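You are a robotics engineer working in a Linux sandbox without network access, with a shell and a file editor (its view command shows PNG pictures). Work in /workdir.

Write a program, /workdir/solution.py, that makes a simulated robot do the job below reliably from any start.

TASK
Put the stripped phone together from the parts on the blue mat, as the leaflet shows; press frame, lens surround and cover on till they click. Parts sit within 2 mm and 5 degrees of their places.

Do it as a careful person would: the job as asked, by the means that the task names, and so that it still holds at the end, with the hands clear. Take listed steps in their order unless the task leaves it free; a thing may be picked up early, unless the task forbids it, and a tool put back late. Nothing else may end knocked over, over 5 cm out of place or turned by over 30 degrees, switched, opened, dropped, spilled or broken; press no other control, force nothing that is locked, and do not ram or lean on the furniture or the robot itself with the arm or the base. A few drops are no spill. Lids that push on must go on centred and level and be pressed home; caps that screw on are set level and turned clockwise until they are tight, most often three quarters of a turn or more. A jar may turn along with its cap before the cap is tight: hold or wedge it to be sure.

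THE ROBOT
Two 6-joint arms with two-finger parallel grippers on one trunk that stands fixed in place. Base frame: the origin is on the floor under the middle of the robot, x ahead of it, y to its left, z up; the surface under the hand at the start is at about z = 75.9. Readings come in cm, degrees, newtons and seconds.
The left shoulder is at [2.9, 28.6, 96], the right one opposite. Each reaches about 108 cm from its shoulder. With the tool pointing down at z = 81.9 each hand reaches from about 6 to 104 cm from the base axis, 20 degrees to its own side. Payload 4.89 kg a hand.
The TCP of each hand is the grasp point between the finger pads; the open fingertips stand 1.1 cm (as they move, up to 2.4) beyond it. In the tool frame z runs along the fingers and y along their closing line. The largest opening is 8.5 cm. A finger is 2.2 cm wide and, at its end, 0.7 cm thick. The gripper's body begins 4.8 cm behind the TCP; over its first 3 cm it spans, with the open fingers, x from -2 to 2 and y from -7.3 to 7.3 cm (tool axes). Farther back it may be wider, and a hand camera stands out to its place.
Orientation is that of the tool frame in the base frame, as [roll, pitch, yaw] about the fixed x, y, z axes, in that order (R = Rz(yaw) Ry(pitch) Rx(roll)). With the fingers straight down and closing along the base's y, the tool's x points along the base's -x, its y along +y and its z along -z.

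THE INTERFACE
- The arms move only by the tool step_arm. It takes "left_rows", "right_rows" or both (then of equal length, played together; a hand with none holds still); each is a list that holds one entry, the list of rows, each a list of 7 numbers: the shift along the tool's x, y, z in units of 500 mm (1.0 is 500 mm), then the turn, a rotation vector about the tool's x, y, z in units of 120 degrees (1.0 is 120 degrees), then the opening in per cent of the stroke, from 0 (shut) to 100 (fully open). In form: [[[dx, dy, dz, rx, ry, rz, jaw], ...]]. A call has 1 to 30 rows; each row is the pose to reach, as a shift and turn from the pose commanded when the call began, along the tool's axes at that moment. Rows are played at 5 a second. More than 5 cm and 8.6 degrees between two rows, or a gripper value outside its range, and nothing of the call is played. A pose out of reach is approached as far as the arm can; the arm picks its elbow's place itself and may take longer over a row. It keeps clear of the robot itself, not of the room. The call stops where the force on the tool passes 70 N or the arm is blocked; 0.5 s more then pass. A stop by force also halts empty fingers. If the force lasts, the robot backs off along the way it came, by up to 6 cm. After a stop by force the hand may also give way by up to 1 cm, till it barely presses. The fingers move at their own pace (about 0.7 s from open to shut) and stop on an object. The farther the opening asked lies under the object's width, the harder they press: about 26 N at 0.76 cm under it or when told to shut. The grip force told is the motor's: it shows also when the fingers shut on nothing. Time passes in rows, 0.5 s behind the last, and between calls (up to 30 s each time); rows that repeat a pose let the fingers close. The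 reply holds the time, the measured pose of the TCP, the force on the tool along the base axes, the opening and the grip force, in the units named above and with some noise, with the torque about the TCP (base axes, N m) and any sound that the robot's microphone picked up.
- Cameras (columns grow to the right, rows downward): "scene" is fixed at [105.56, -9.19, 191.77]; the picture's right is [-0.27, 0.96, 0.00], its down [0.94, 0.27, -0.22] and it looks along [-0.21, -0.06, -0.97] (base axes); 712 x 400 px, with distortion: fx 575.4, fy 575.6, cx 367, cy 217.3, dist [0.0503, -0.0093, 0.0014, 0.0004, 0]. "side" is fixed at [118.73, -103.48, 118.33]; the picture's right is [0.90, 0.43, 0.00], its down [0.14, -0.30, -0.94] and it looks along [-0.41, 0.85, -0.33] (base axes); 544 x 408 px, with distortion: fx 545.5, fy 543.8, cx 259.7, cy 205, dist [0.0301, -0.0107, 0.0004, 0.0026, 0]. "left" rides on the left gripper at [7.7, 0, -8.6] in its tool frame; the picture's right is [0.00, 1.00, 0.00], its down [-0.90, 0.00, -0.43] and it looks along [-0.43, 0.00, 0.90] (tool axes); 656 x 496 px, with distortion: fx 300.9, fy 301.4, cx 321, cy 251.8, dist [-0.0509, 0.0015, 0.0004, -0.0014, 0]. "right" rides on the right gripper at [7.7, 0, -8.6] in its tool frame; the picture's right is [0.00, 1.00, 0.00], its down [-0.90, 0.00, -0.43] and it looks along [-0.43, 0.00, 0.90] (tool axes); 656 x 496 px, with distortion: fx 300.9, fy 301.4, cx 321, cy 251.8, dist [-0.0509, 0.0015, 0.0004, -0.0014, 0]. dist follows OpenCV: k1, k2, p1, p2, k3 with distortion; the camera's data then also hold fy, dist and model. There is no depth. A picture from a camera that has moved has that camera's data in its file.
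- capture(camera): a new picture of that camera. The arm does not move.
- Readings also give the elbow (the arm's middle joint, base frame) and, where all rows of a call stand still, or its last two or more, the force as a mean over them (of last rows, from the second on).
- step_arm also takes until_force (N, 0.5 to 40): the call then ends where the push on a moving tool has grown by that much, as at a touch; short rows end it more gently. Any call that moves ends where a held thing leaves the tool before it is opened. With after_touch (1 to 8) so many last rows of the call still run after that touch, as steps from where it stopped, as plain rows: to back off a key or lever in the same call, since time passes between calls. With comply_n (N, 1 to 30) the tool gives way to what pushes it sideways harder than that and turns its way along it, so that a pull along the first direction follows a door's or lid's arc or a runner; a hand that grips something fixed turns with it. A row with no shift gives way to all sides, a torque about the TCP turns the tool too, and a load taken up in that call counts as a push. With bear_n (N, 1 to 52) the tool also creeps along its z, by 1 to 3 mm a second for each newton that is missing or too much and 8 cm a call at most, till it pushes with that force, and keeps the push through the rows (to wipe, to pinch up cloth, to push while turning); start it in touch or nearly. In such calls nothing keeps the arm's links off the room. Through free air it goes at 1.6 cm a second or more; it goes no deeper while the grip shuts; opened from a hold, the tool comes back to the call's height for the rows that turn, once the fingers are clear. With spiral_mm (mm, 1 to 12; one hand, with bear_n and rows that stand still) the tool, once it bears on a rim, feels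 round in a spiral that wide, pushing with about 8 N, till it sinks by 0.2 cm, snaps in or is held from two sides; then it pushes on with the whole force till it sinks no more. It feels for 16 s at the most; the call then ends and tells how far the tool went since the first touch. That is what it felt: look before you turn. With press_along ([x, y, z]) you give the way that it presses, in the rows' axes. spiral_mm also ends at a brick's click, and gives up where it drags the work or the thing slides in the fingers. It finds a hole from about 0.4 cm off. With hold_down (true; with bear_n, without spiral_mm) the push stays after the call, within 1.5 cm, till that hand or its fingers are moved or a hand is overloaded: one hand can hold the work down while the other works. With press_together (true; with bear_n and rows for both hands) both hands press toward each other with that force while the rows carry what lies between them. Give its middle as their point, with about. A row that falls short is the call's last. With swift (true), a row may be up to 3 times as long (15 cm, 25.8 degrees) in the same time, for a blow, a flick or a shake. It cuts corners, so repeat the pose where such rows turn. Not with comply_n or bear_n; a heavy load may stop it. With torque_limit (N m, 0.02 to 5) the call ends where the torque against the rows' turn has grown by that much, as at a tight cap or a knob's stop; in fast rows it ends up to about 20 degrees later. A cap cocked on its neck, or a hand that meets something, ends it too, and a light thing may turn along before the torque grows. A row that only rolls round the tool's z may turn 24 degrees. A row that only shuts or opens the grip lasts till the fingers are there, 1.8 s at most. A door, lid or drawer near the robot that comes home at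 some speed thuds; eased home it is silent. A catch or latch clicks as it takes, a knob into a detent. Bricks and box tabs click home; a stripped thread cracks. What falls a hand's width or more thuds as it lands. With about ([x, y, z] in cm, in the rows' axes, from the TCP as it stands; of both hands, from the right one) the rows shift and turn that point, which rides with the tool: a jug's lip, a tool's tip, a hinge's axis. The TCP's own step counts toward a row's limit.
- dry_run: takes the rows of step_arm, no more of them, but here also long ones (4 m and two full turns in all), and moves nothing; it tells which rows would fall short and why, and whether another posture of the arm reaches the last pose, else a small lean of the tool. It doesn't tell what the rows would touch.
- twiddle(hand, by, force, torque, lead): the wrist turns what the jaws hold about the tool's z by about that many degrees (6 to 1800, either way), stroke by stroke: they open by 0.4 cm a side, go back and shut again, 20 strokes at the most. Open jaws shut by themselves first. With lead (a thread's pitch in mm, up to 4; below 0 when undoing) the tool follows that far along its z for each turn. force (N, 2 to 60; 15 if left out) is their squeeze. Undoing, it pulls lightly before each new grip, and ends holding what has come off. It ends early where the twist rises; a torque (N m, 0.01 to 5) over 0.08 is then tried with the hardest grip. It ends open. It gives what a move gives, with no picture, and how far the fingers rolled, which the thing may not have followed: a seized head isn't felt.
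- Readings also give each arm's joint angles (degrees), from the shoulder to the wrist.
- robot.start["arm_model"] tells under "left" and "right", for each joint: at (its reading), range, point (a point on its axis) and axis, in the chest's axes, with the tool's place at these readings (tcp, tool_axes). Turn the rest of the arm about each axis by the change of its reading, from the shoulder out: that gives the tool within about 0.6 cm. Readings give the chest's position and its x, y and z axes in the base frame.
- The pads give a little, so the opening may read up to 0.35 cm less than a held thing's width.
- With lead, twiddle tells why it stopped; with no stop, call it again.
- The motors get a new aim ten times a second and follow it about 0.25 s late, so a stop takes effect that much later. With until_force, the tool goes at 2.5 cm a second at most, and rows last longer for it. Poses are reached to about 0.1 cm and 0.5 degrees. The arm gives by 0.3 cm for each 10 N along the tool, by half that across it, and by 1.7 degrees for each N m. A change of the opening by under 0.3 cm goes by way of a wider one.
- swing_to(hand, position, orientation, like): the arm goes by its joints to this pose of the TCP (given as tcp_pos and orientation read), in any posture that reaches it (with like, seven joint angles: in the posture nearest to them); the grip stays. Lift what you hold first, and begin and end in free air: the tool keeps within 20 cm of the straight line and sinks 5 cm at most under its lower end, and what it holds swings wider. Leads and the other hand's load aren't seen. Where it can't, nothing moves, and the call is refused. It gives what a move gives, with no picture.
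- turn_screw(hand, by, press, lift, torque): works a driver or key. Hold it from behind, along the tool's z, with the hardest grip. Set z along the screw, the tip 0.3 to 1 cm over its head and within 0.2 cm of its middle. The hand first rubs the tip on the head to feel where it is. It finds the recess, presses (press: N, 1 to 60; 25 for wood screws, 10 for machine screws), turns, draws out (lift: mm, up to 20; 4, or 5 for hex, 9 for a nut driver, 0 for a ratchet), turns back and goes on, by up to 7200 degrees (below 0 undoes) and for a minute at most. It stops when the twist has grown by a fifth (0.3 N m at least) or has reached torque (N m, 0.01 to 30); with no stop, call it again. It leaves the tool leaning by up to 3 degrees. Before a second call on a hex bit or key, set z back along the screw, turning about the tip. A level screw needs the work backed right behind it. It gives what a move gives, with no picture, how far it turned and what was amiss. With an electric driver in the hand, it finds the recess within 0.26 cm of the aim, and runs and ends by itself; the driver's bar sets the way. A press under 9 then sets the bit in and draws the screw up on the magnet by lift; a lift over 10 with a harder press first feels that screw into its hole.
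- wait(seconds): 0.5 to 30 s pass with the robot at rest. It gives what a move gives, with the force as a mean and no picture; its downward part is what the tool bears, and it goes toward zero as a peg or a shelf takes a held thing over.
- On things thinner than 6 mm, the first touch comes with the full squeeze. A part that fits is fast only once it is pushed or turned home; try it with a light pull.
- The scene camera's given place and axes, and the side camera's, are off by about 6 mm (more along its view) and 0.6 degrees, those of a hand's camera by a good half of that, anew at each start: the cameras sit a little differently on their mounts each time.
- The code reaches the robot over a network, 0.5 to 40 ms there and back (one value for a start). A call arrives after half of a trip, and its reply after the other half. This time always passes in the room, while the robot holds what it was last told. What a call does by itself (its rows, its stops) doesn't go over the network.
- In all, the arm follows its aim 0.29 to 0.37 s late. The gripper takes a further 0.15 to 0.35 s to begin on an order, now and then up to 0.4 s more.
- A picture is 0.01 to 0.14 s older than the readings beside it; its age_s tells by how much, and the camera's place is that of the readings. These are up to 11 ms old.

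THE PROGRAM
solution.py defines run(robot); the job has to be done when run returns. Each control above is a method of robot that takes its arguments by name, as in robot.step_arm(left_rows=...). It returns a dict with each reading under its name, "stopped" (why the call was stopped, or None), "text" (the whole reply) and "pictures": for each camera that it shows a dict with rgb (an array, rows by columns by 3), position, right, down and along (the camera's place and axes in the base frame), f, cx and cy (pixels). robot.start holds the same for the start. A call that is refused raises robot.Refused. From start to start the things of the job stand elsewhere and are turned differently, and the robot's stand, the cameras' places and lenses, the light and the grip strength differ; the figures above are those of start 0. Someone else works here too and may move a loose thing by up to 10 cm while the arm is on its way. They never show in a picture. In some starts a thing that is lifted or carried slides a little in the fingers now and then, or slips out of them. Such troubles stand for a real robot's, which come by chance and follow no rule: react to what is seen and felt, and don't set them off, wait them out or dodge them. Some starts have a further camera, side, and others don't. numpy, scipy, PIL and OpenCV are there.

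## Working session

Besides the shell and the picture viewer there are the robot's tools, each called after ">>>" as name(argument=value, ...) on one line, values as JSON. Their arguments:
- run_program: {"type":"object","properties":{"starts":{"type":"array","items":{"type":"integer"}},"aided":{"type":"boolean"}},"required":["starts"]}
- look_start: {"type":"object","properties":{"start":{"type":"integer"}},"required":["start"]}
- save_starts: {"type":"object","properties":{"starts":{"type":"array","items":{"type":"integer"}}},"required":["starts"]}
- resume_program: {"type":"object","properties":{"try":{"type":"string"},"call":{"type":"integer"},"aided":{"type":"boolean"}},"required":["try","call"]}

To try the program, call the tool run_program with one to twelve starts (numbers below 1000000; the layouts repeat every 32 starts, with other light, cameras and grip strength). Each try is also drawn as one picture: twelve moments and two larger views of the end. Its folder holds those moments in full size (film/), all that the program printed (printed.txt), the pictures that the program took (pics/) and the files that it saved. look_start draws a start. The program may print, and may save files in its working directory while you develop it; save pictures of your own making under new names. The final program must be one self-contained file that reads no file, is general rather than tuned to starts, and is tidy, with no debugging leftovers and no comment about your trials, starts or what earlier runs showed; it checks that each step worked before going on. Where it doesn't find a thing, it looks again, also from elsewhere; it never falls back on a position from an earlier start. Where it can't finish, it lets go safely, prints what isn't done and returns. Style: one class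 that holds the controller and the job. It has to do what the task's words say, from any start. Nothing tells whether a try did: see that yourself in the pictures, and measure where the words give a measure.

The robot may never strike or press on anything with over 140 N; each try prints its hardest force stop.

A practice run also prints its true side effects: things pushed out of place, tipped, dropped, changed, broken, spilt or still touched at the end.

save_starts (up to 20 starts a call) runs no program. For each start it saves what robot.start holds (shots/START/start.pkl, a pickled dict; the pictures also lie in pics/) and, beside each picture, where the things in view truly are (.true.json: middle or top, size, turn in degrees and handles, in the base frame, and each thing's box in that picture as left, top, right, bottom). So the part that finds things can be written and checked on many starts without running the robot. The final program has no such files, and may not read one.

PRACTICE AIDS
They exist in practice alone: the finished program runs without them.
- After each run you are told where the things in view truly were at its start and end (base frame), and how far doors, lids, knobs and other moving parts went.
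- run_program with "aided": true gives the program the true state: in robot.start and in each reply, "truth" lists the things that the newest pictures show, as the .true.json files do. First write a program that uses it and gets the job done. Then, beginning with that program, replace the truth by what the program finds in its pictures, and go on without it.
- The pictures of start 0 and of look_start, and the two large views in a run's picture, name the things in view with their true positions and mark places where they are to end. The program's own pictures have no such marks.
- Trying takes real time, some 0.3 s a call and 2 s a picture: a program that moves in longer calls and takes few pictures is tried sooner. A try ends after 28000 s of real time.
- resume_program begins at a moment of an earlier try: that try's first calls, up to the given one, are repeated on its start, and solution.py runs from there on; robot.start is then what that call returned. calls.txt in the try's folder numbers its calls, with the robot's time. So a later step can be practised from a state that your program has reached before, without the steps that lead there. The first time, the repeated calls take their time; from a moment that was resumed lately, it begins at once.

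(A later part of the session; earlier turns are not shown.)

```bash
cd /workdir; python3 -c "
import pickle,json,glob
import numpy as np
names=set()
last=None
for s in range(20,32):
    d=pickle.load(open(f'shots/{s}/start.pkl','rb'))
    T={}
    for f in glob.glob(f'shots/{s}/pics/*.true.json'):
        for t in json.load(open(f))['things']: T[t['name']]=t
    names|=set(T)
    m=T['inner frame']; l=T.get('phone rebuild leaflet',{})
    c=np.array(m['centre'][:2])-[0,12.8]
    rel=' '.join('%.1f,%.1f'%tuple(np.array(T[n]['centre'][:2])-c+1e-6)+('' if T[n].get('yaw')==-90 else '(%s)'%T[n].get('yaw')) if n in T else '-' for n in ['phone chassis','logic board','large camera','small camera','socket board','phone loudspeaker','vibration motor','phone battery','inner frame','lens surround','teal phone cover'])
    print(s,len(d['pictures']),d['left_tcp_pos'],d['right_tcp_pos'],d['chest position'][2],'mat',c,m.get('yaw'),'leaf',l.get('centre'),l.get('yaw'))
    if s in (0,1) or rel!=last: print('    ',rel)
    last=rel
print(names)
"

```

```text
20 4 [53.76, 15.89, 112.04] [49.31, -26.62, 111.24] 96.0 mat [82.8  9. ] -90.0 leaf None None
     - 7.8,-13.0 8.5,-20.8 8.5,-25.8 2.5,-20.8 2.5,-26.3 -4.5,-26.3 -2.5,-12.5 0.0,12.8 -4.5,-20.8 1.8,24.3
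21 4 [66.95, 25.77, 105.81] [50.75, -23.8, 108.33] 96.0 mat [77.8 19. ] -90.0 leaf [69.8, -37.1, 89.2] -105.0
     0.0,0.0 7.8,-13.0 8.5,-20.8 8.5,-25.8 2.5,-20.8 2.5,-26.3 -4.5,-26.3 -2.5,-12.5 0.0,12.8 -4.5,-20.8 1.8,24.3
22 4 [59.34, 25.1, 109.58] [64.06, -34.07, 111.9] 96.0 mat [82.8  9. ] -90.0 leaf [74.6, -48.8, 89.2] -105.0
23 4 [51.52, 22.04, 111.52] [61.15, -21.98, 111.38] 96.0 mat [77.8 19. ] -90.0 leaf [69.8, -36.5, 89.2] -103.0
24 4 [59.05, 29.14, 110.52] [66.68, -23.77, 101.4] 96.0 mat [77.8 24. ] -90.0 leaf [71.2, -31.7, 89.2] -103.0
25 4 [55.39, 8.58, 109.15] [57.16, -34.88, 107.07] 96.01 mat [82.8  4. ] -90.0 leaf [75.8, -52.2, 89.2] -100.0
26 4 [50.83, 23.63, 106.42] [64.54, -21.25, 107.72] 96.01 mat [77.8 19. ] -90.0 leaf [68.9, -40.7, 89.2] -104.0
27 4 [66.57, 38.84, 110.4] [53.88, -15.42, 104.55] 96.01 mat [72.8 24. ] -90.0 leaf [66.5, -32.0, 89.2] -104.0
28 4 [63.44, 18.29, 106.72] [52.8, -18.79, 105.5] 96.01 mat [82.8 14. ] -90.0 leaf [74.6, -43.3, 89.2] -103.0
29 4 [54.58, 12.75, 108.46] [50.76, -23.78, 102.67] 96.01 mat [77.8  9. ] -90.0 leaf [71.5, -47.0, 89.2] -104.0
30 4 [57.22, 28.07, 103.64] [67.9, -33.25, 103.02] 95.99 mat [82.8 14. ] -90.0 leaf [75.3, -41.0, 89.2] -105.0
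31 4 [54.96, 11.02, 107.76] [57.67, -30.03, 109.54] 95.99 mat [72.8  4. ] -90.0 leaf [65.2, -51.0, 89.2] -106.0
{'inner frame', 'screw tray', 'teal phone cover', 'jar lid', 'glue remover switch', 'charging plug', 'lens surround', 'phone chassis', 'socket board', 'phone loudspeaker', 'blue repair mat', 'electric glue remover', 'opened phone', 'small camera', 'phone rebuild leaflet', 'vibration motor', 'phone battery', 'logic board', 'large camera'}
```

```bash
mkdir -p /workdir/dev; cd /workdir; cat > dev/base.py <<'EOF'
import numpy as np, cv2, pickle, json
from scipy.spatial.transform import Rotation as Rot

DOWN = np.array([[-1.,0,0],[0,1,0],[0,0,-1]])
CAM_P = np.array([7.7,0,-8.6])
def Rz(a): return Rot.from_euler('z',a,degrees=True).as_matrix()
def Ry(a): return Rot.from_euler('y',a,degrees=True).as_matrix()
def Rx(a): return Rot.from_euler('x',a,degrees=True).as_matrix()

class Arm:
    def __init__(s, robot):
        s.r=robot; s.last=robot.start; s.jaw={h:min(100,robot.start[h+'_grip_width']/8.5*100) for h in('left','right')}
        s.n=0
        s.cmd={h:s.pose(h) for h in('left','right')}
    def pose(s,h):
        return np.array(s.last[h+'_tcp_pos'],float), Rot.from_euler('xyz',s.last[h+'_orientation'],degrees=True).as_matrix()
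    def rows(s,h,poses):
        p0,R0=s.cmd[h]; out=[]
        for p,R,j in poses:
            out.append([*(R0.T@(p-p0)/50),*(np.degrees(Rot.from_matrix(R0.T@R).as_rotvec())/120),j])
        return [[[float(v) for v in r] for r in out]]
    def move(s,h,p=None,R=None,jaw=None,step=4.0,hold=0,**kw):
        p0,R0=s.cmd[h]
        p=p0 if p is None else np.array(p,float); R=R0 if R is None else R
        if jaw is not None: s.jaw[h]=jaw
        rv=Rot.from_matrix(R0.T@R).as_rotvec()
        n=max(1,int(np.ceil(max(np.linalg.norm(p-p0)/step,np.degrees(np.linalg.norm(rv))/8))))
        P=[(p0+(p-p0)*k/n,R0@Rot.from_rotvec(rv*k/n).as_matrix(),s.jaw[h]) for k in range(1,n+1)]
        P+= [P[-1]]*hold
        for i in range(0,len(P),30):
            c=P[i:i+30]
            s.last=s.r.step_arm(**{h+'_rows':s.rows(h,c)},**kw)
            s.cmd[h]=c[-1][:2]
            if s.last['stopped']:
                print('stopped',s.last['stopped']); s.cmd[h]=s.pose(h); break
        return s.last
    def snap(s,cam,name):
        r=s.r.capture(camera=cam); pic=r['pictures'][cam]
        d={k:v for k,v in r.items() if k!='pictures'}
        d['last']={k:v for k,v in s.last.items() if k!='pictures'}
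        d['pic']=pic; d['cam']=cam
        pickle.dump(d,open(f'{name}.pkl','wb'))
        cv2.imwrite(f'{name}.png',pic['rgb'][:,:,::-1])
        return pic
EOF
cat > solution.py <<'EOF'
import sys; sys.path.insert(0,'/workdir/dev')
from base import *
def run(robot):
    a=Arm(robot)
    T={t['name']:t for t in robot.start['truth']}
    lf=T['phone rebuild leaflet']; c=np.array(lf['centre']); yaw=lf['yaw']+90
    R=Rz(yaw)@Ry(-37)@DOWN
    along=R@np.array([-0.43,0,0.903]); side=Rz(yaw)@[0,1,0]; up=np.cross(along,side)
    up=up*np.sign(up[2])
    def view(u,v,d,name):
        cam=c+side*u+up*v-along*d
        r=a.move('right',cam-R@CAM_P,R,hold=2)
        print(name,r['text'], list(r['pictures']))
        a.snap('right',name)
    a.move('right',[52,-42,105],R)
    view(0,3,30,'leaf_all')
    k=0
    for v in (8,-4):
        for u in (14,0,-14):
            view(u,v,21,f'leaf_{k}'); k+=1
    a.move('right',[50,-35,108],DOWN)
    m=np.array(T['phone chassis']['centre'])
    for name,(dx,dy) in dict(ch=(0,0),fr=(0,12.8),cov=(1.8,24.3),bat=(0,-12.5),sm=(2,-22)).items():
        R=Ry(25.5)@DOWN
        a.move('left',m+[dx-2,dy,20]-R@CAM_P,R,hold=2)
        print(name,a.last['text'])
        a.snap('left',name)
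EOF
```

```text
(no output)
```

>>> run_program(starts=[0], aided=true)

```text
start 0: the program ran to its end; ended at 27 s after 26 calls; force stops 0; side effects: none; picture: runs/004_start0/film.png
truly, at the start (base frame, cm): logic board middle [85.6, -4.0, 77.5], turned -90.0 degrees; large camera middle [86.3, -11.8, 77.5], turned -90.0 degrees; small camera middle [86.3, -16.8, 77.5], turned -90.0 degrees; socket board middle [80.3, -11.8, 77.5], turned -90.0 degrees; phone loudspeaker middle [80.3, -17.3, 77.5], turned -90.0 degrees; vibration motor middle [73.3, -17.3, 77.5], turned -90.0 degrees; phone battery middle [75.3, -3.5, 77.5], turned -90.0 degrees; inner frame middle [77.8, 21.8, 77.6], turned -90.0 degrees; lens surround middle [73.3, -11.8, 77.5], turned -90.0 degrees; teal phone cover middle [79.6, 33.3, 77.4], turned -90.0 degrees; phone rebuild leaflet middle [70.4, -48.6, 89.2], turned -101.0 degrees; phone chassis middle [77.8, 9.0, 78.2], turned -90.0 degrees; blue repair mat middle [77.8, 9.0, 77.1], turned -90.0 degrees; electric glue remover middle [93.3, -27.2, 77.2], turned -38.0 degrees; opened phone middle [96.1, -40.2, 76.6], turned -9.0 degrees
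truly, at the end (base frame, cm): logic board middle [85.6, -4.0, 77.5], turned -90.0 degrees; large camera middle [86.3, -11.8, 77.5], turned -90.0 degrees; small camera middle [86.3, -16.8, 77.5], turned -90.0 degrees; socket board middle [80.3, -11.8, 77.5], turned -90.0 degrees; phone loudspeaker middle [80.3, -17.3, 77.5], turned -90.0 degrees; vibration motor middle [73.3, -17.3, 77.5], turned -90.0 degrees; phone battery middle [75.3, -3.5, 77.5], turned -90.0 degrees; inner frame middle [77.8, 21.8, 77.6], turned -90.0 degrees; lens surround middle [73.3, -11.8, 77.5], turned -90.0 degrees; teal phone cover middle [79.6, 33.3, 77.4], turned -90.0 degrees; phone chassis middle [77.8, 9.0, 78.2], turned -90.0 degrees; blue repair mat middle [77.8, 9.0, 77.1], turned -90.0 degrees; solder reel middle [102.2, 15.0, 77.1], turned -90.0 degrees; screw tray middle [97.5, 25.0, 76.6], turned -86.0 degrees; tip sponge middle [107.5, 15.0, 76.6]; phone rebuild leaflet middle [70.4, -48.6, 89.2], turned -101.0 degrees
truly, parts that move: charging port slides from 0 (shut) to 0 (open) mm: -0 at the start, -0 to -0 on the way, -0 at the end
1]
left_moment: [-0.02, -0.01, 0.0]
left_grip_width: 8.51
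left_finger_force: 0.0
left_joint angles: [-3.2, 59.4, 0.0, 37.0, 70.9, 91.4, -3.1]
left_elbow: [42.42, 43.56, 117.77]
right_tcp_pos: [50.0, -34.88, 107.86]
right_orientation: [-180.0, 0.1, 179.9]
right_force: [0.4, 0.6, -0.1]
right_mean force: [0.12, 0.09, 0.18]
right_moment: [-0.04, 0.01, 0.03]
right_grip_width: 8.52
right_finger_force: 0.1
right_joint angles: [-8.3, -8.5, 0.0, 107.3, 98.9, 90.0, -8.2]
right_elbow: [-0.06, -40.54, 137.89]
left joints allow a turn about the tool's z of: [170.0, -170.0]
chest position: [-0.0, 0.01, 95.97]
chest axes: [[1.0, 0.0001, 0.0], [-0.0001, 1.0, -0.0001], [0.0, 0.0001, 1.0]]
bat clock: 26.2
left_tcp_pos: [79.37, 8.77, 87.1]
left_orientation: [-179.9, -25.1, 179.8]
left_force: [0.0, -0.3, -0.5]
left_moment: [-0.01, -0.01, -0.04]
left_grip_width: 8.51
left_finger_force: 0.1
left_joint angles: [13.1, 77.3, 0.0, 1.1, 53.9, 84.5, 11.7]
left_elbow: [46.22, 31.9, 105.3]
left hand out of reach, approached as far as the arm can: row 7 (row 7: joint 3 at its end (1 is at the shoulder); short by 1.3 cm and 0.0 degrees)
right_tcp_pos: [49.98, -34.96, 107.85]
right_orientation: [-180.0, 0.1, 179.8]
right_force: [-0.3, -0.6, -0.9]
right_moment: [0.02, 0.01, 0.03]
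right_grip_width: 8.52
right_finger_force: 0.1
right_joint angles: [-8.4, -8.6, 0.0, 107.4, 98.9, 90.0, -8.2]
right_elbow: [-0.29, -40.4, 137.73]
left joints allow a turn about the tool's z of: [180.0, -160.0]
chest position: [-0.0, -0.01, 95.97]
chest axes: [[1.0, -0.0002, -0.0001], [0.0002, 1.0, 0.0001], [0.0001, -0.0001, 1.0]]
sm clock: 27.1
left_tcp_pos: [79.32, 8.49, 87.12]
left_orientation: [-179.9, -24.9, 179.8]
left_force: [-0.7, 0.4, -0.2]
left_moment: [-0.01, -0.01, 0.02]
left_grip_width: 8.51
left_finger_force: 0.1
left_joint angles: [13.3, 77.3, 0.0, 1.1, 54.1, 84.4, 11.9]
left_elbow: [46.04, 31.73, 105.3]
left hand out of reach, approached as far as the arm can: row 1 (row 1: joint 3 at its end (1 is at the shoulder); short by 2.9 cm and 0.0 degrees)
right_tcp_pos: [50.0, -34.89, 107.86]
right_orientation: [-180.0, 0.1, 179.9]
right_force: [0.8, -0.2, -0.6]
right_moment: [0.0, -0.01, -0.01]
right_grip_width: 8.52
right_finger_force: 0.1
right_joint angles: [-8.3, -8.5, 0.0, 107.3, 98.9, 90.0, -8.2]
right_elbow: [0.2, -40.41, 138.4]
left joints allow a turn about the tool's z of: [180.0, -160.0]
chest position: [-0.0, -0.01, 95.97]
chest axes: [[1.0, 0.0, 0.0], [0.0, 1.0, 0.0001], [0.0, -0.0001, 1.0]]
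```

```bash
cd /workdir; ls runs/004_start0 runs/004_start0/*/ | head -80; cat runs/004_start0/calls.txt | head -30; grep -n "out of reach" runs/004_start0/printed.txt
```

```text
runs/004_start0:
bat.pkl
bat.png
calls.txt
ch.pkl
ch.png
cov.pkl
cov.png
film
film.png
fr.pkl
fr.png
leaf_0.pkl
leaf_0.png
leaf_1.pkl
leaf_1.png
leaf_2.pkl
leaf_2.png
leaf_3.pkl
leaf_3.png
leaf_4.pkl
leaf_4.png
leaf_5.pkl
leaf_5.png
leaf_all.pkl
leaf_all.png
pics
printed.txt
sm.pkl
sm.png
solution.py

runs/004_start0/film/:
00_0s.png
01_0s.png
02_5s.png
03_5s.png
04_12s.png
05_12s.png
06_18s.png
07_18s.png
08_24s.png
09_24s.png
10_27s.png
11_27s.png

runs/004_start0/pics/:
000_left.json
000_left.png
000_right.json
000_right.png
000_scene.json
000_scene.png
000_side.json
000_side.png
003_right.json
003_right.png
006_right.json
006_right.png
008_right.json
008_right.png
010_right.json
010_right.png
013_right.json
013_right.png
015_right.json
015_right.png
017_right.json
017_right.png
021_left.json
021_left.png
023_left.json
023_left.png
026_left.json
026_left.png
028_left.json
028_left.png
030_left.json
030_left.png
1 1.9 s step_arm
2 3.3 s step_arm
3 3.4 s capture
4 5.4 s step_arm
5 5.4 s capture
6 7.3 s step_arm
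7 7.3 s capture
8 9.2 s step_arm
9 9.2 s capture
10 11.8 s step_arm
11 11.8 s capture
12 13.7 s step_arm
13 13.7 s capture
14 15.6 s step_arm
15 15.6 s capture
16 17.9 s step_arm
17 20.6 s step_arm
18 20.6 s capture
19 22.5 s step_arm
20 22.5 s capture
21 24.2 s step_arm
22 24.2 s capture
23 26.2 s step_arm
24 26.2 s capture
25 27.1 s step_arm
26 27.1 s capture
230:left hand out of reach, approached as far as the arm can: row 7 (row 7: joint 3 at its end (1 is at the shoulder); short by 1.3 cm and 0.0 degrees)
251:left hand out of reach, approached as far as the arm can: row 1 (row 1: joint 3 at its end (1 is at the shoulder); short by 2.9 cm and 0.0 degrees)
```

```bash
cd /workdir; python3 -c "
import cv2,numpy as np
d='runs/004_start0/'
r=lambda n,s=2:cv2.resize(cv2.rotate(cv2.imread(d+n+'.png'),cv2.ROTATE_180),None,fx=s,fy=s,interpolation=cv2.INTER_CUBIC)
cv2.imwrite('pics/a.png',r('leaf_all'))
for k in range(6): cv2.imwrite(f'pics/l{k}.png',r(f'leaf_{k}'))
"
```

```text
(no output)
```

View /workdir/pics/a.png

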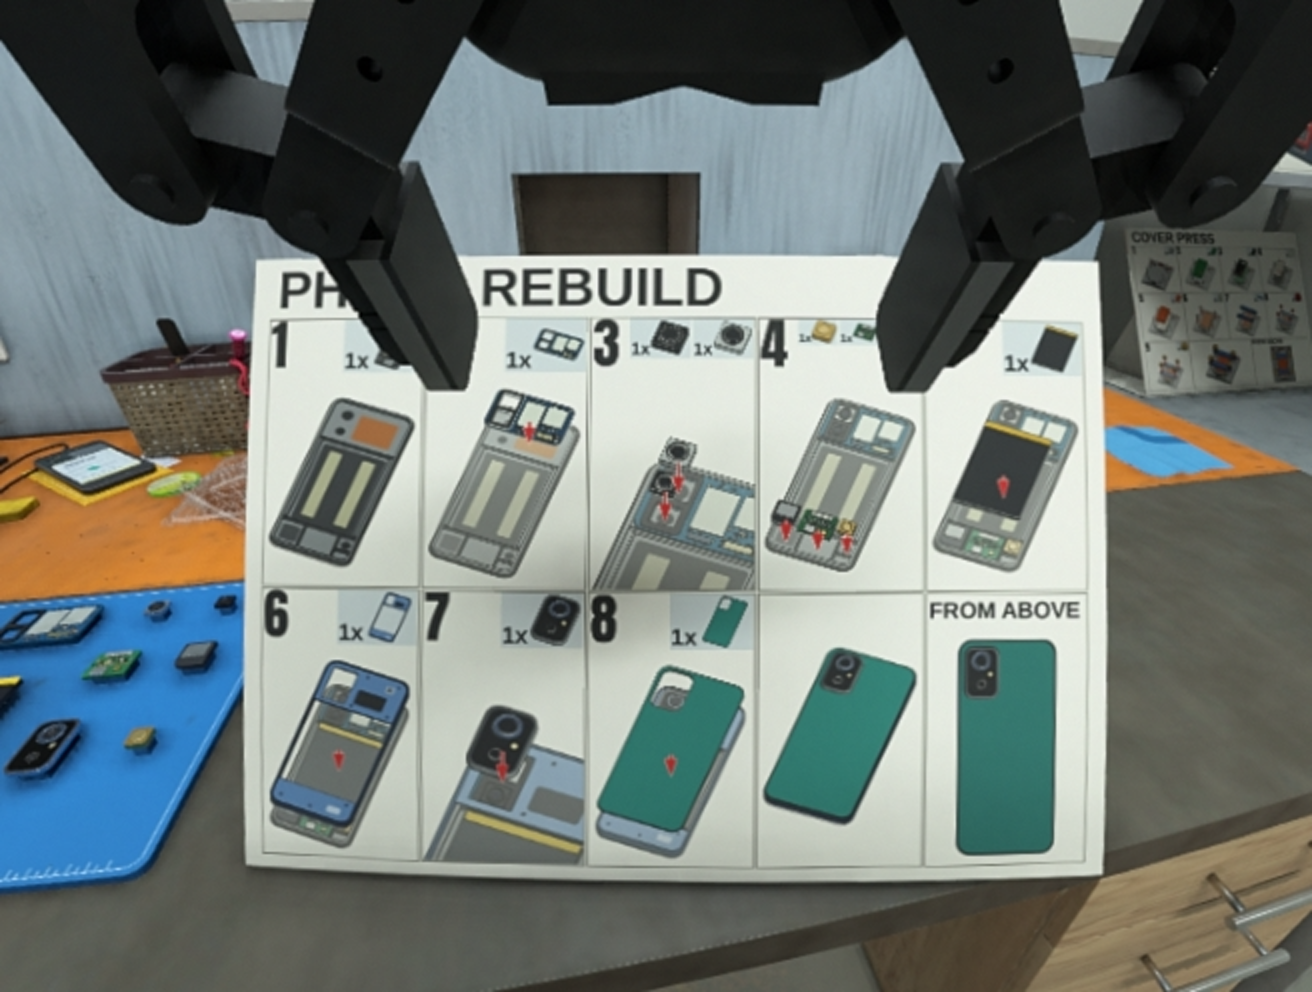

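```bash
cd /workdir; python3 -c "
import cv2,numpy as np
d='runs/004_start0/'
r=lambda n:cv2.rotate(cv2.imread(d+n+'.png'),cv2.ROTATE_180)
im=np.vstack([np.hstack([r(f'leaf_{k}')[150:,:] for k in (0,1,2)]),np.hstack([r(f'leaf_{k}')[150:,:] for k in (3,4,5)])])
cv2.imwrite('pics/a.png',im)
cv2.imwrite('pics/b.png',cv2.resize(r('leaf_1')[130:420,100:560],None,fx=3,fy=3,interpolation=cv2.INTER_CUBIC))
"
```

```text
(no output)
```

View /workdir/pics/b.png

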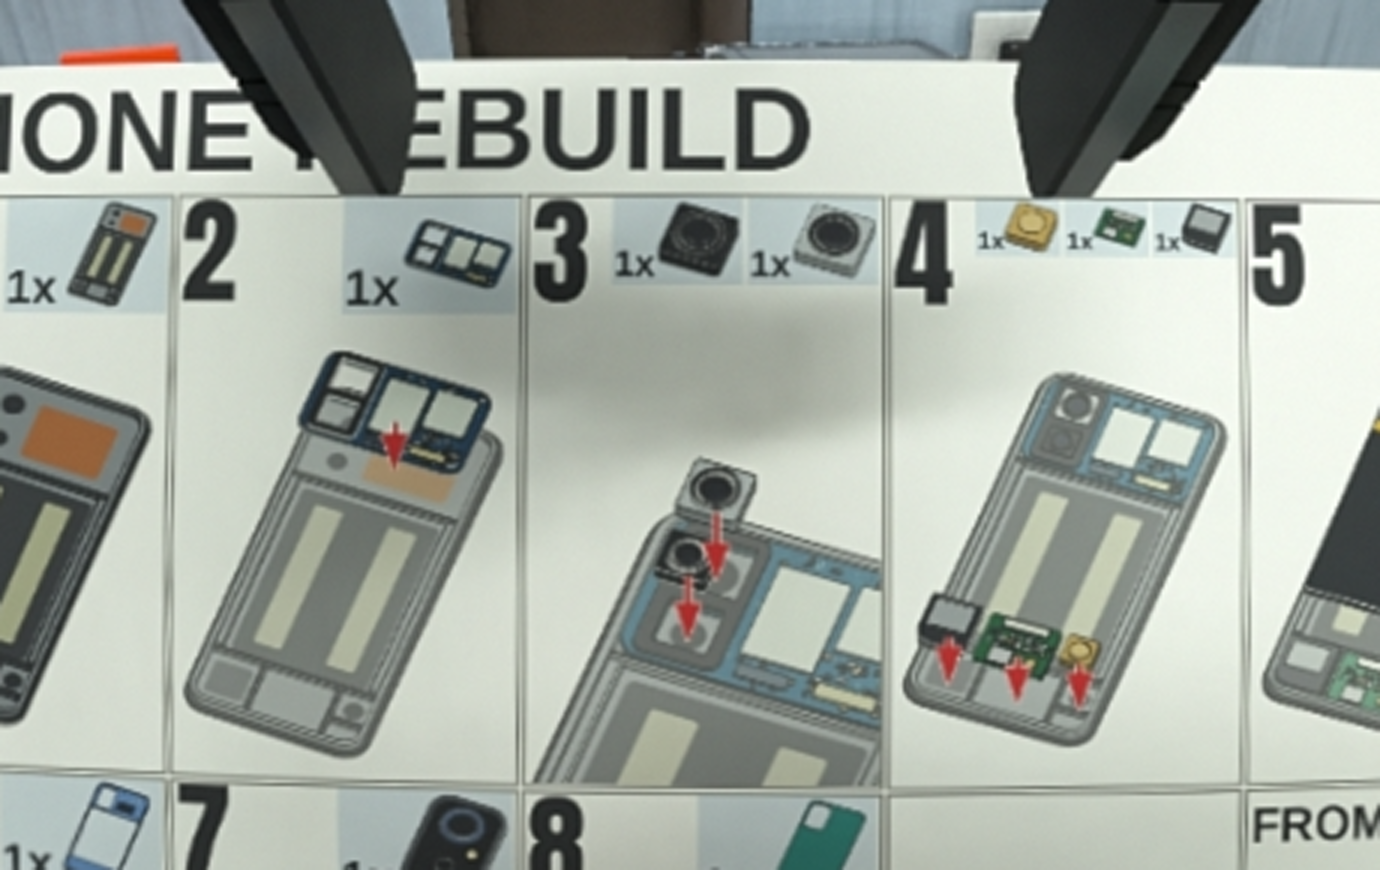

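View /workdir/runs/004_start0/ch.png

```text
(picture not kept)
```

```bash
cd /workdir; cat > solution.py <<'EOF'
import sys; sys.path.insert(0,'/workdir/dev')
from base import *
def run(robot):
    a=Arm(robot)
    T={t['name']:t for t in robot.start['truth']}
    m=np.array(T['phone chassis']['centre']); m[2]=0
    h='left'
    k=[0]
    def view(tag,dx,dy,z,yaw=0,pitch=0,roll=0):
        R=Rz(yaw)@Ry(pitch)@Rx(roll)@DOWN
        r=a.move(h,m+[dx,dy,z],R,hold=2)
        if 'out of reach' in r['text']: print(tag,'out of reach')
        a.snap(h,f'v{k[0]:03d}_{tag}'); k[0]+=1
    a.move(h,m+[-5,0,92],DOWN)
    for dy in (24.3,12.8,0):
        for dx in (-5,0,5,10):
            view('a',dx,dy,80.6)
    for dx,dy in [(10,-12.8),(5,-12.5),(0,-12.5),(-2,-20.8),(5,-20.8),(10,-20.8),(10,-25.8),(5,-26),(-2,-26)]:
        view('b',dx,dy,80.6)
    a.move(h,m+[0,-20,84],DOWN)
    for yaw in (90,-90):
        s=1 if yaw>0 else -1
        if yaw<0: a.move(h,m+[0,12,84],DOWN)
        pts=[(8.5,-23),(2.5,-23),(-4.5,-23),(-2.5,-12.5),(7.8,-13),(6,0),(0,0),(-6,0),(-6,12.8),(6,12.8),(7,24.3),(-4,24.3)]
        if yaw<0: pts=pts[::-1][:9]
        for dx,dy in pts:
            view(f'y{yaw}',dx,dy+2*s,80.6,yaw)
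    a.move(h,m+[0,-10,86],DOWN)
    for dx,dy in [(-12,-23),(-12,-12),(-15,0),(-15,12.8),(-14,24)]:
        view('low',dx,dy,81.5,0,-35)
    a.move(h,m+[-5,0,92],DOWN)
    for dy in (-15,0,15):
        view('hi',3,dy,92)
EOF
```

```text
(no output)
```

>>> run_program(starts=[5], aided=true)

```text
start 5: the program ran to its end; ended at 104 s after 105 calls; force stops 0; side effects: none; picture: runs/005_start5/film.png
truly, at the start (base frame, cm): logic board middle [80.6, 11.0, 77.5], turned -90.0 degrees; large camera middle [81.3, 3.2, 77.5], turned -90.0 degrees; small camera middle [81.3, -1.8, 77.5], turned -90.0 degrees; socket board middle [75.3, 3.2, 77.5], turned -90.0 degrees; phone loudspeaker middle [75.3, -2.3, 77.5], turned -90.0 degrees; vibration motor middle [68.3, -2.3, 77.5], turned -90.0 degrees; phone battery middle [70.3, 11.5, 77.5], turned -90.0 degrees; inner frame middle [72.8, 36.8, 77.6], turned -90.0 degrees; lens surround middle [68.3, 3.2, 77.5], turned -90.0 degrees; teal phone cover middle [74.6, 48.3, 77.4], turned -90.0 degrees; phone rebuild leaflet middle [66.2, -33.6, 89.2], turned -99.0 degrees; phone chassis middle [72.8, 24.0, 78.2], turned -90.0 degrees; blue repair mat middle [72.8, 24.0, 77.1], turned -90.0 degrees; electric glue remover middle [88.3, -12.2, 77.2], turned -38.0 degrees; opened phone middle [91.1, -25.2, 76.6], turned -9.0 degrees; charging port middle [89.9, -32.7, 76.7], slid to -0.0 (shut 0.0, open 0.0)
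truly, at the end (base frame, cm): logic board middle [80.6, 11.0, 77.5], turned -90.0 degrees; large camera middle [81.3, 3.2, 77.5], turned -90.0 degrees; small camera middle [81.3, -1.8, 77.5], turned -90.0 degrees; socket board middle [75.3, 3.2, 77.5], turned -90.0 degrees; phone loudspeaker middle [75.3, -2.3, 77.5], turned -90.0 degrees; vibration motor middle [68.3, -2.3, 77.5], turned -90.0 degrees; phone battery middle [70.3, 11.5, 77.5], turned -90.0 degrees; inner frame middle [72.8, 36.8, 77.6], turned -90.0 degrees; lens surround middle [68.3, 3.2, 77.5], turned -90.0 degrees; teal phone cover middle [74.6, 48.3, 77.4], turned -90.0 degrees; phone chassis middle [72.8, 24.0, 78.2], turned -90.0 degrees; blue repair mat middle [72.8, 24.0, 77.1], turned -90.0 degrees; screw tray middle [92.5, 40.0, 76.6], turned -86.0 degrees; jar lid middle [92.0, 57.5, 82.1], turned -90.0 degrees; phone rebuild leaflet middle [66.2, -33.6, 89.2], turned -99.0 degrees; solder reel middle [97.2, 30.0, 77.1], turned -90.0 degrees
truly, parts that move: charging port slides from 0 (shut) to 0 (open) mm: -0 at the start, -0 to -0 on the way, -0 at the end; screwdriver swivel turns from 0 (shut) to 360 (open) degrees: 0 at the start, 0 to 0 on the way, 0 at the end; glue remover rod turns from 0 (shut) to 360 (open) degrees: 0 at the start, 0 to 0 on the way, 0 at the end; glue remover switch slides from 0 (shut) to 6 (open) mm: 0 at the start, 0 to 0 on the way, 0 at the end
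```

```bash
cd /workdir; cat > dev/mont.py <<'EOF'
import sys,cv2,glob,numpy as np
def mont(files,cols,out,crop=None,s=1.0):
    ims=[]
    for f in files:
        im=cv2.imread(f) if isinstance(f,str) else f
        if crop: im=im[crop[1]:crop[3],crop[0]:crop[2]]
        if s!=1: im=cv2.resize(im,None,fx=s,fy=s,interpolation=cv2.INTER_CUBIC if s>1 else cv2.INTER_AREA)
        im=im.copy()
        if isinstance(f,str): cv2.putText(im,f.split('/')[-1][:-4],(4,14),0,0.5,(0,255,255),1)
        ims.append(im)
    H=max(i.shape[0] for i in ims); W=max(i.shape[1] for i in ims)
    ims=[cv2.copyMakeBorder(i,0,H-i.shape[0],0,W-i.shape[1],0) for i in ims]
    while len(ims)%cols: ims.append(np.zeros_like(ims[0]))
    cv2.imwrite(out,np.vstack([np.hstack(ims[i:i+cols]) for i in range(0,len(ims),cols)]))
EOF
python3 -c "
import sys; sys.path.insert(0,'dev')
from mont import *
f=sorted(glob.glob('runs/005_start5/v*.png'))
mont([f[i] for i in (0,3,4,7,8,11)],3,'pics/a.png')
mont([f[i] for i in (12,14,15,16,17,18)],3,'pics/b.png')
mont([x for x in f if 'low' in x],3,'pics/c.png')
"
```

```text
(no output)
```

View /workdir/pics/a.png

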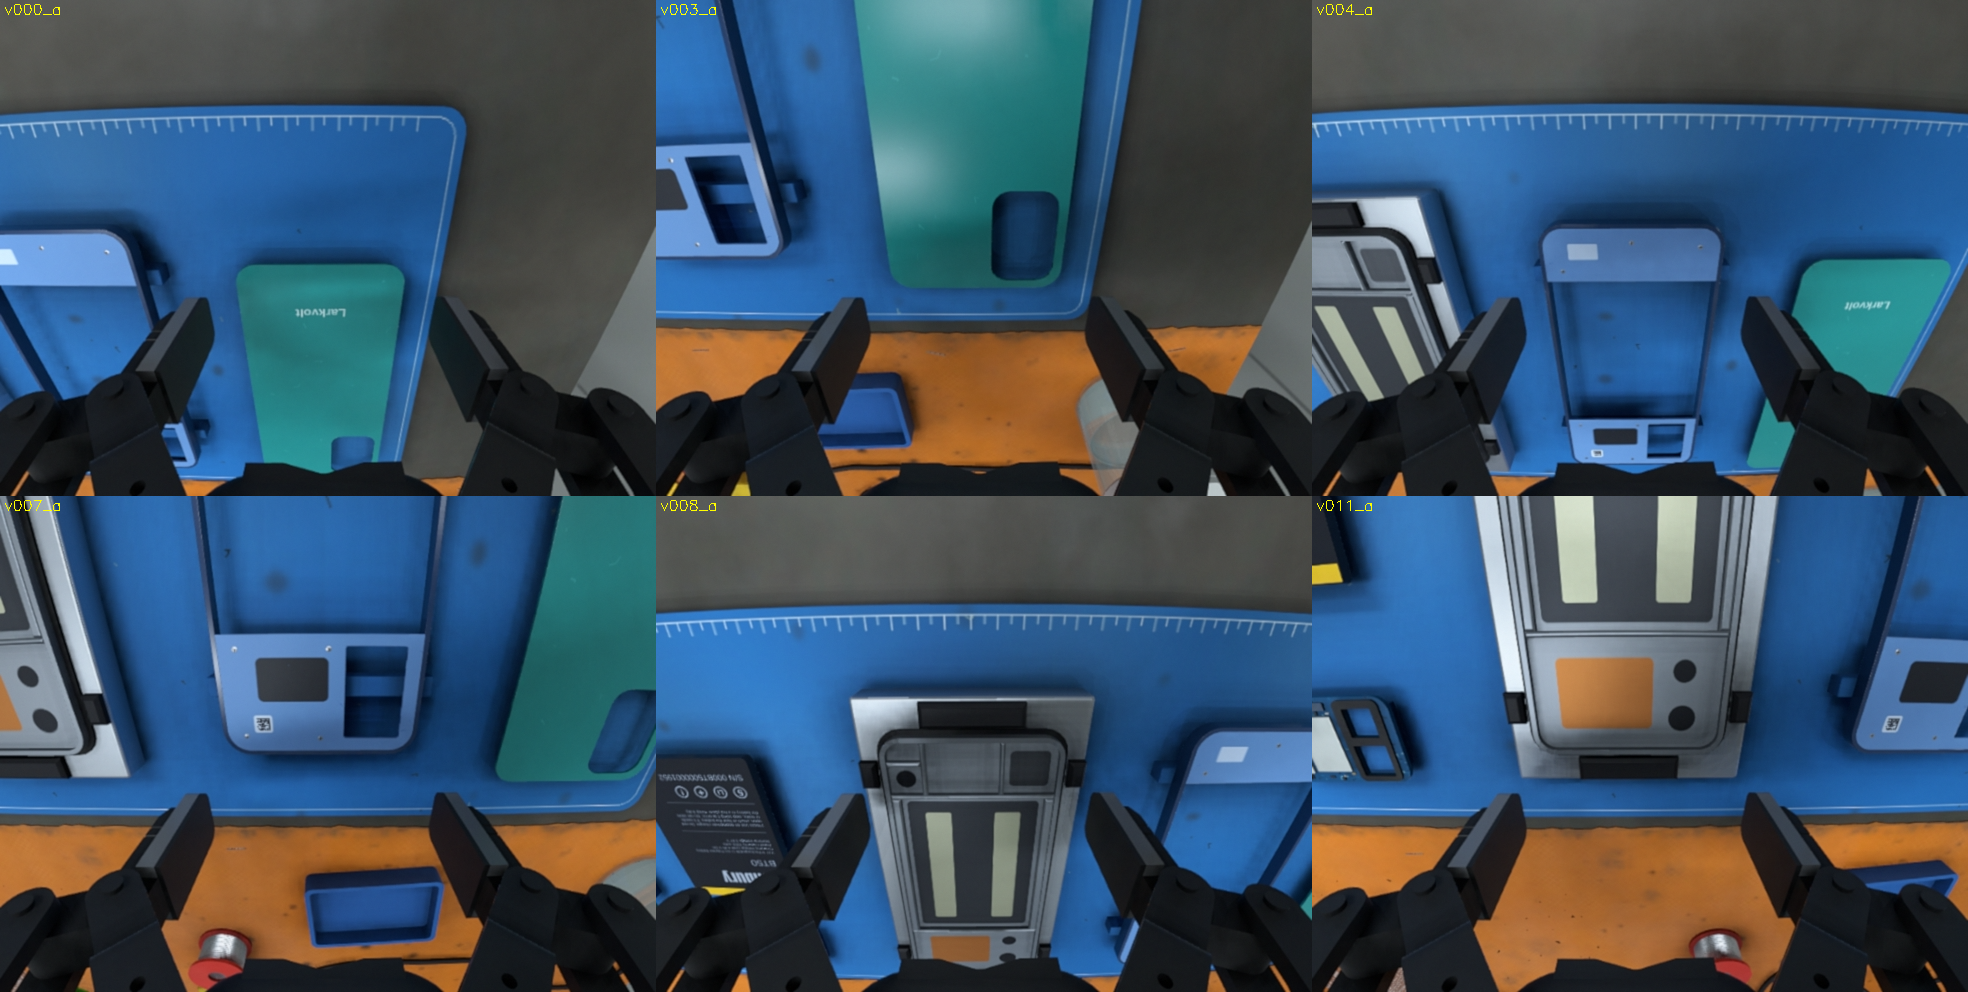

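View /workdir/pics/c.png

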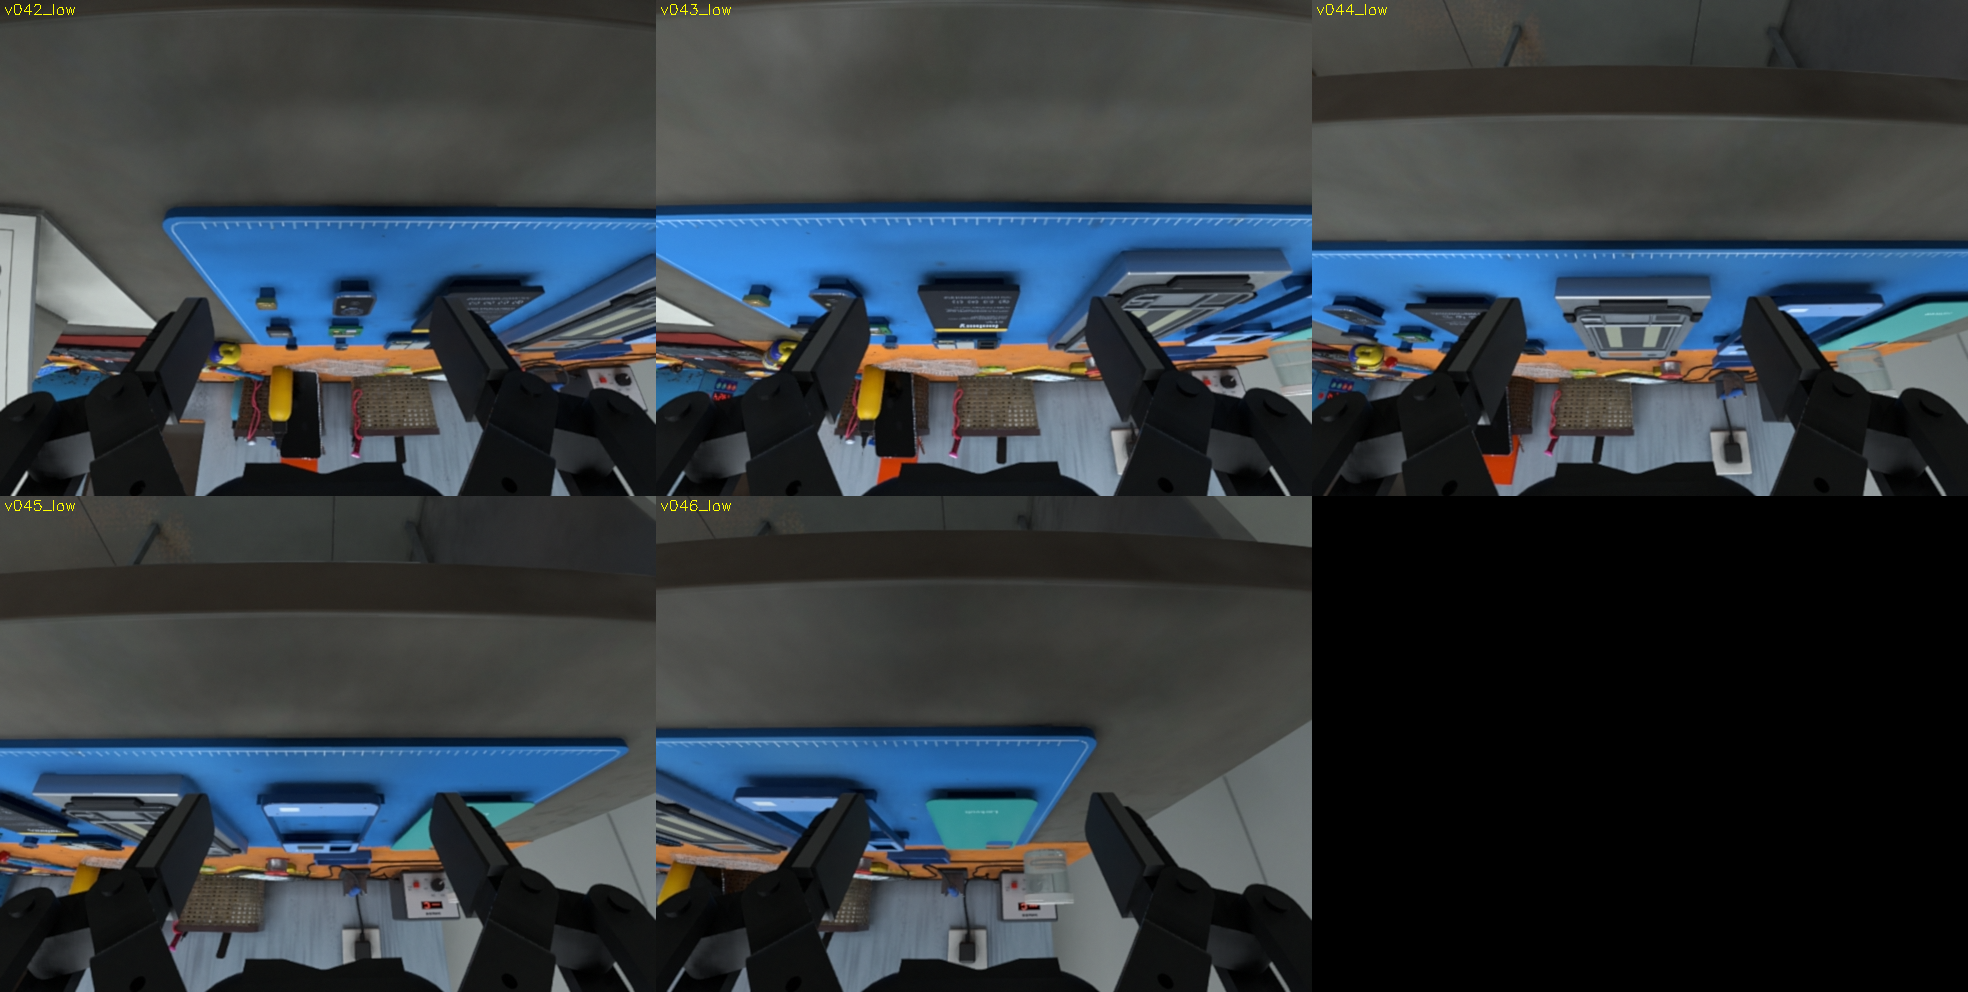

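```bash
cd /workdir; cat > dev/cam.py <<'EOF'
import numpy as np, cv2, pickle, glob
from scipy.spatial.transform import Rotation as Rot
from scipy.optimize import least_squares
def load(f):
    d=pickle.load(open(f,'rb')); return d['pic']
def campose(pic,corr=np.zeros(6)):
    R=np.array([pic['right'],pic['down'],pic['along']],float).T
    u,_,vt=np.linalg.svd(R); R=u@vt
    return np.array(pic['position'])+R@corr[:3], R@Rot.from_rotvec(np.radians(corr[3:6])).as_matrix()
def project(pic,P,corr=np.zeros(6)):
    c,R=campose(pic,corr)
    q=(np.asarray(P,float)-c)@R
    z=np.maximum(q[...,2],1e-3)
    x=q[...,0]/z; y=q[...,1]/z
    k1,k2,p1,p2,k3=pic['dist']; r2=np.minimum(x*x+y*y,4)
    f,fy,cx,cy=pic['f'],pic['fy'],pic['cx'],pic['cy']
    if len(corr)>6:
        f*=1+corr[6]; fy*=1+corr[6]; cx+=corr[7]; cy+=corr[8]; k1+=corr[9]
    g=1+r2*(k1+r2*(k2+r2*k3))
    return np.stack([f*(x*g+2*p1*x*y+p2*(r2+2*x*x))+cx, fy*(y*g+p1*(r2+2*y*y)+2*p2*x*y)+cy],-1)
def ortho(pic,x0,x1,y0,y1,z,res,corr=np.zeros(6),img=None):
    # rows: x grows downward; columns: y grows to the right
    X,Y=np.meshgrid(np.arange(x0,x1,res),np.arange(y0,y1,res),indexing='ij')
    uv=project(pic,np.stack([X,Y,np.full_like(X,z)],-1),corr).astype(np.float32)
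    return cv2.remap(pic['rgb'] if img is None else img,uv[...,0],uv[...,1],cv2.INTER_CUBIC),uv
EOF
cat > dev/ba.py <<'EOF'
import sys; sys.path.insert(0,'/workdir/dev')
from cam import *
fs=[f for f in sorted(glob.glob(sys.argv[1]+'/v*.pkl')) if 'low' not in f]
pics=[load(f) for f in fs]
mx,my=float(sys.argv[2]),float(sys.argv[3])
st=np.stack([p['rgb'].mean(2) for p in pics]); fing=(np.percentile(st,90,axis=0)<75)
fing=cv2.dilate(fing.astype(np.uint8),np.ones((15,15),np.uint8))
cv2.imwrite('/workdir/pics/fing.png',fing*255)
res=0.04; sift=cv2.SIFT_create(contrastThreshold=0.02)
F=[]
for p in pics:
    o,uv=ortho(p,mx-14,mx+14,my-32,my+32,77.7,res)
    m=cv2.remap(1-fing,uv[...,0],uv[...,1],cv2.INTER_NEAREST)
    m=cv2.erode(m,np.ones((15,15),np.uint8))
    k,d=sift.detectAndCompute(cv2.cvtColor(o,cv2.COLOR_RGB2GRAY),m)
    pt=np.array([q.pt for q in k]); sz=np.array([q.size for q in k])
    W=np.c_[mx-14+(pt[:,1]-.25)*res,my-32+(pt[:,0]-.25)*res,np.full(len(pt),77.7)]
    ok=(sz<14)&(np.linalg.norm(W-p['position'],axis=1)<(19 if p['position'][2]<95 else 30))
    F.append((W[ok],project(p,W[ok]),d[ok]))
M=[]
for i in range(len(F)):
    for j in range(i+1,len(F)):
        if len(F[i][0])<3 or len(F[j][0])<3: continue
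        D=np.linalg.norm(F[i][0][:,None]-F[j][0][None],axis=2)
        if (D<1.2).sum()<3: continue
        E=np.sqrt(np.maximum(0,(F[i][2]**2).sum(1)[:,None]+(F[j][2]**2).sum(1)[None]-2*F[i][2]@F[j][2].T)); E[D>1.5]=1e4
        b=E.argmin(1); s=np.sort(E,1)
        for a in np.where((s[:,0]<200)&(s[:,0]<.7*s[:,1])&(E.argmin(0)[b]==np.arange(len(b))))[0]:
            M.append((i,j,*F[i][1][a],*F[j][1][b[a]]))
M=np.array(M); print(len(M))
pickle.dump((fs,M),open('/workdir/dev/matches.pkl','wb'))
I=M[:,0].astype(int); J=M[:,1].astype(int)
def rays(uv,idx,corr):
    p=pics[0]; f,fy,cx,cy=p['f'],p['fy'],p['cx'],p['cy']; d=np.array(p['dist'],float)
    if len(corr)>6: f*=1+corr[6]; fy*=1+corr[6]; cx+=corr[7]; cy+=corr[8]; d[0]+=corr[9]
    n=cv2.undistortPointsIter(uv.reshape(-1,1,2).copy(),np.array([[f,0,cx],[0,fy,cy],[0,0,1]]),d,None,None,(3,20,1e-9)).reshape(-1,2)
    C,R=zip(*[campose(q,corr) for q in pics]); C=np.array(C); R=np.array(R)
    v=np.einsum('nij,nj->ni',R[idx],np.c_[n,np.ones(len(n))])
    return C[idx],v/np.linalg.norm(v,axis=1)[:,None]
def resid(corr):
    c1,v1=rays(M[:,2:4],I,corr); c2,v2=rays(M[:,4:6],J,corr)
    n=np.cross(v1,v2); n/=np.linalg.norm(n,axis=1)[:,None]
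    return ((c2-c1)*n).sum(1)*10
for n in (6,10):
    r=least_squares(lambda c:np.r_[resid(c),c[:6]*0.02],np.zeros(n),loss='cauchy',f_scale=0.1,x_scale=[1,1,1,1,1,1,.01,5,5,.01][:n])
    print(np.round(r.x,4),np.median(abs(r.fun)),r.cost)
    J_=r.jac; print('  sd',np.round(np.sqrt(np.diag(np.linalg.inv(J_.T@J_)))*0.1,4))
    c1,v1=rays(M[:,2:4],I,r.x); c2,v2=rays(M[:,4:6],J,r.x)
    n_=np.cross(v1,v2); t=(np.cross(c2-c1,v2)*n_).sum(1)/(n_**2).sum(1); P=c1+v1*t[:,None]
    ok=(abs(r.fun[:len(M)])<.15)&(np.linalg.norm(n_,axis=1)>.3)
    h,e=np.histogram(P[ok,2],np.arange(75.5,79,.05)); print('  '+' '.join(f'{a+.025:.2f}:{b}' for a,b in zip(e,h) if b>5))
EOF
python3 dev/ba.py runs/005_start5 72.8 24
```

```text
9082
[-0.0521 -0.1855  1.4209 -0.2621  0.1912  0.231 ] 0.14796080402154957 89.48503862715117
  sd [0.0011 0.1093 0.2315 0.0053 0.0036 0.0016]
  75.53:22 76.32:24 76.37:183 76.42:147 76.47:91 76.52:235 76.57:203 76.62:365 76.67:2244 76.72:274 76.77:28 76.82:22 76.87:38 76.92:41 76.97:12 77.07:23 77.12:20 77.37:6
[-6.7600e-02 -7.8100e-02  1.1883e+00 -2.2750e-01  1.5550e-01  2.2950e-01
  4.0000e-04 -5.7920e-01 -2.0640e-01  0.0000e+00] 0.14612964376259063 89.05406366134359
  sd [1.700e-03 1.199e-01 2.546e-01 1.030e-02 4.900e-03 1.700e-03 3.000e-04
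 5.110e-02 6.970e-02 1.000e-04]
  75.62:6 75.67:68 75.72:116 75.77:26 76.57:22 76.62:214 76.67:140 76.72:105 76.77:236 76.82:200 76.87:315 76.92:2240 76.97:303 77.02:32 77.07:21 77.12:39 77.17:49 77.22:10 77.32:16 77.37:30 77.67:6
```

```bash
cd /workdir; cat >> dev/ba.py <<'EOF'
def pts(c):
    c1,v1=rays(M[:,2:4],I,c); c2,v2=rays(M[:,4:6],J,c)
    n_=np.cross(v1,v2); t=(np.cross(c2-c1,v2)*n_).sum(1)/(n_**2).sum(1); return c1+v1*t[:,None],np.linalg.norm(n_,axis=1)
r=least_squares(lambda c:np.r_[resid(c),c[:6]*0.02],np.zeros(6),loss='cauchy',f_scale=0.1)
P,s=pts(r.x); ok=(abs(P[:,0]-mx+2.5)<4)&(abs(P[:,1]-my+12.5)<2.6)&(s>.3)
dz=77.7-np.median(P[ok,2]); c=r.x.copy(); c[1:3]-=dz*np.array([.4297,.903])
print('corr',np.round(c,4).tolist())
e=resid(c)
for i in range(len(pics)):
    k=(I==i)|(J==i); print(fs[i][-12:-4],k.sum(),np.round(np.median(abs(e[k])),2) if k.sum() else '',end=' | ')
np.save('/workdir/dev/corr5.npy',c)
EOF
python3 dev/ba.py runs/005_start5 72.8 24 | tail -2
```

```text
corr [-0.0521, -0.6265, 0.4941, -0.2621, 0.1912, 0.231]
5/v000_a 332 2.23 | 5/v001_a 172 0.73 | 5/v002_a 142 0.38 | 5/v003_a 39 0.57 | 5/v004_a 380 2.12 | 5/v005_a 259 1.05 | 5/v006_a 195 0.8 | 5/v007_a 106 1.06 | 5/v008_a 444 2.83 | 5/v009_a 826 0.18 | 5/v010_a 552 0.21 | 5/v011_a 123 1.53 | 5/v012_b 456 0.18 | 5/v013_b 1087 0.27 | 5/v014_b 1012 0.28 | 5/v015_b 912 0.24 | 5/v016_b 1194 0.17 | 5/v017_b 765 0.31 | 5/v018_b 358 0.5 | 5/v019_b 265 0.36 | 5/v020_b 281 0.28 | v021_y90 188 2.08 | v022_y90 261 4.43 | v023_y90 168 5.84 | v024_y90 1186 5.46 | v025_y90 862 3.04 | v026_y90 80 2.34 | v027_y90 286 4.5 | v028_y90 212 4.64 | v029_y90 161 4.14 | v030_y90 84 2.28 | v031_y90 211 5.44 | v032_y90 286 3.6 | 033_y-90 230 2.65 | 034_y-90 138 1.14 | 035_y-90 68 2.46 | 036_y-90 150 5.92 | 037_y-90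 202 2.67 | 038_y-90 240 5.16 | 039_y-90 58 1.58 | 040_y-90 930 3.79 | 041_y-90 1099 6.77 | /v047_hi 440 0.3 | /v048_hi 555 0.32 | /v049_hi 169 0.58 | 
```

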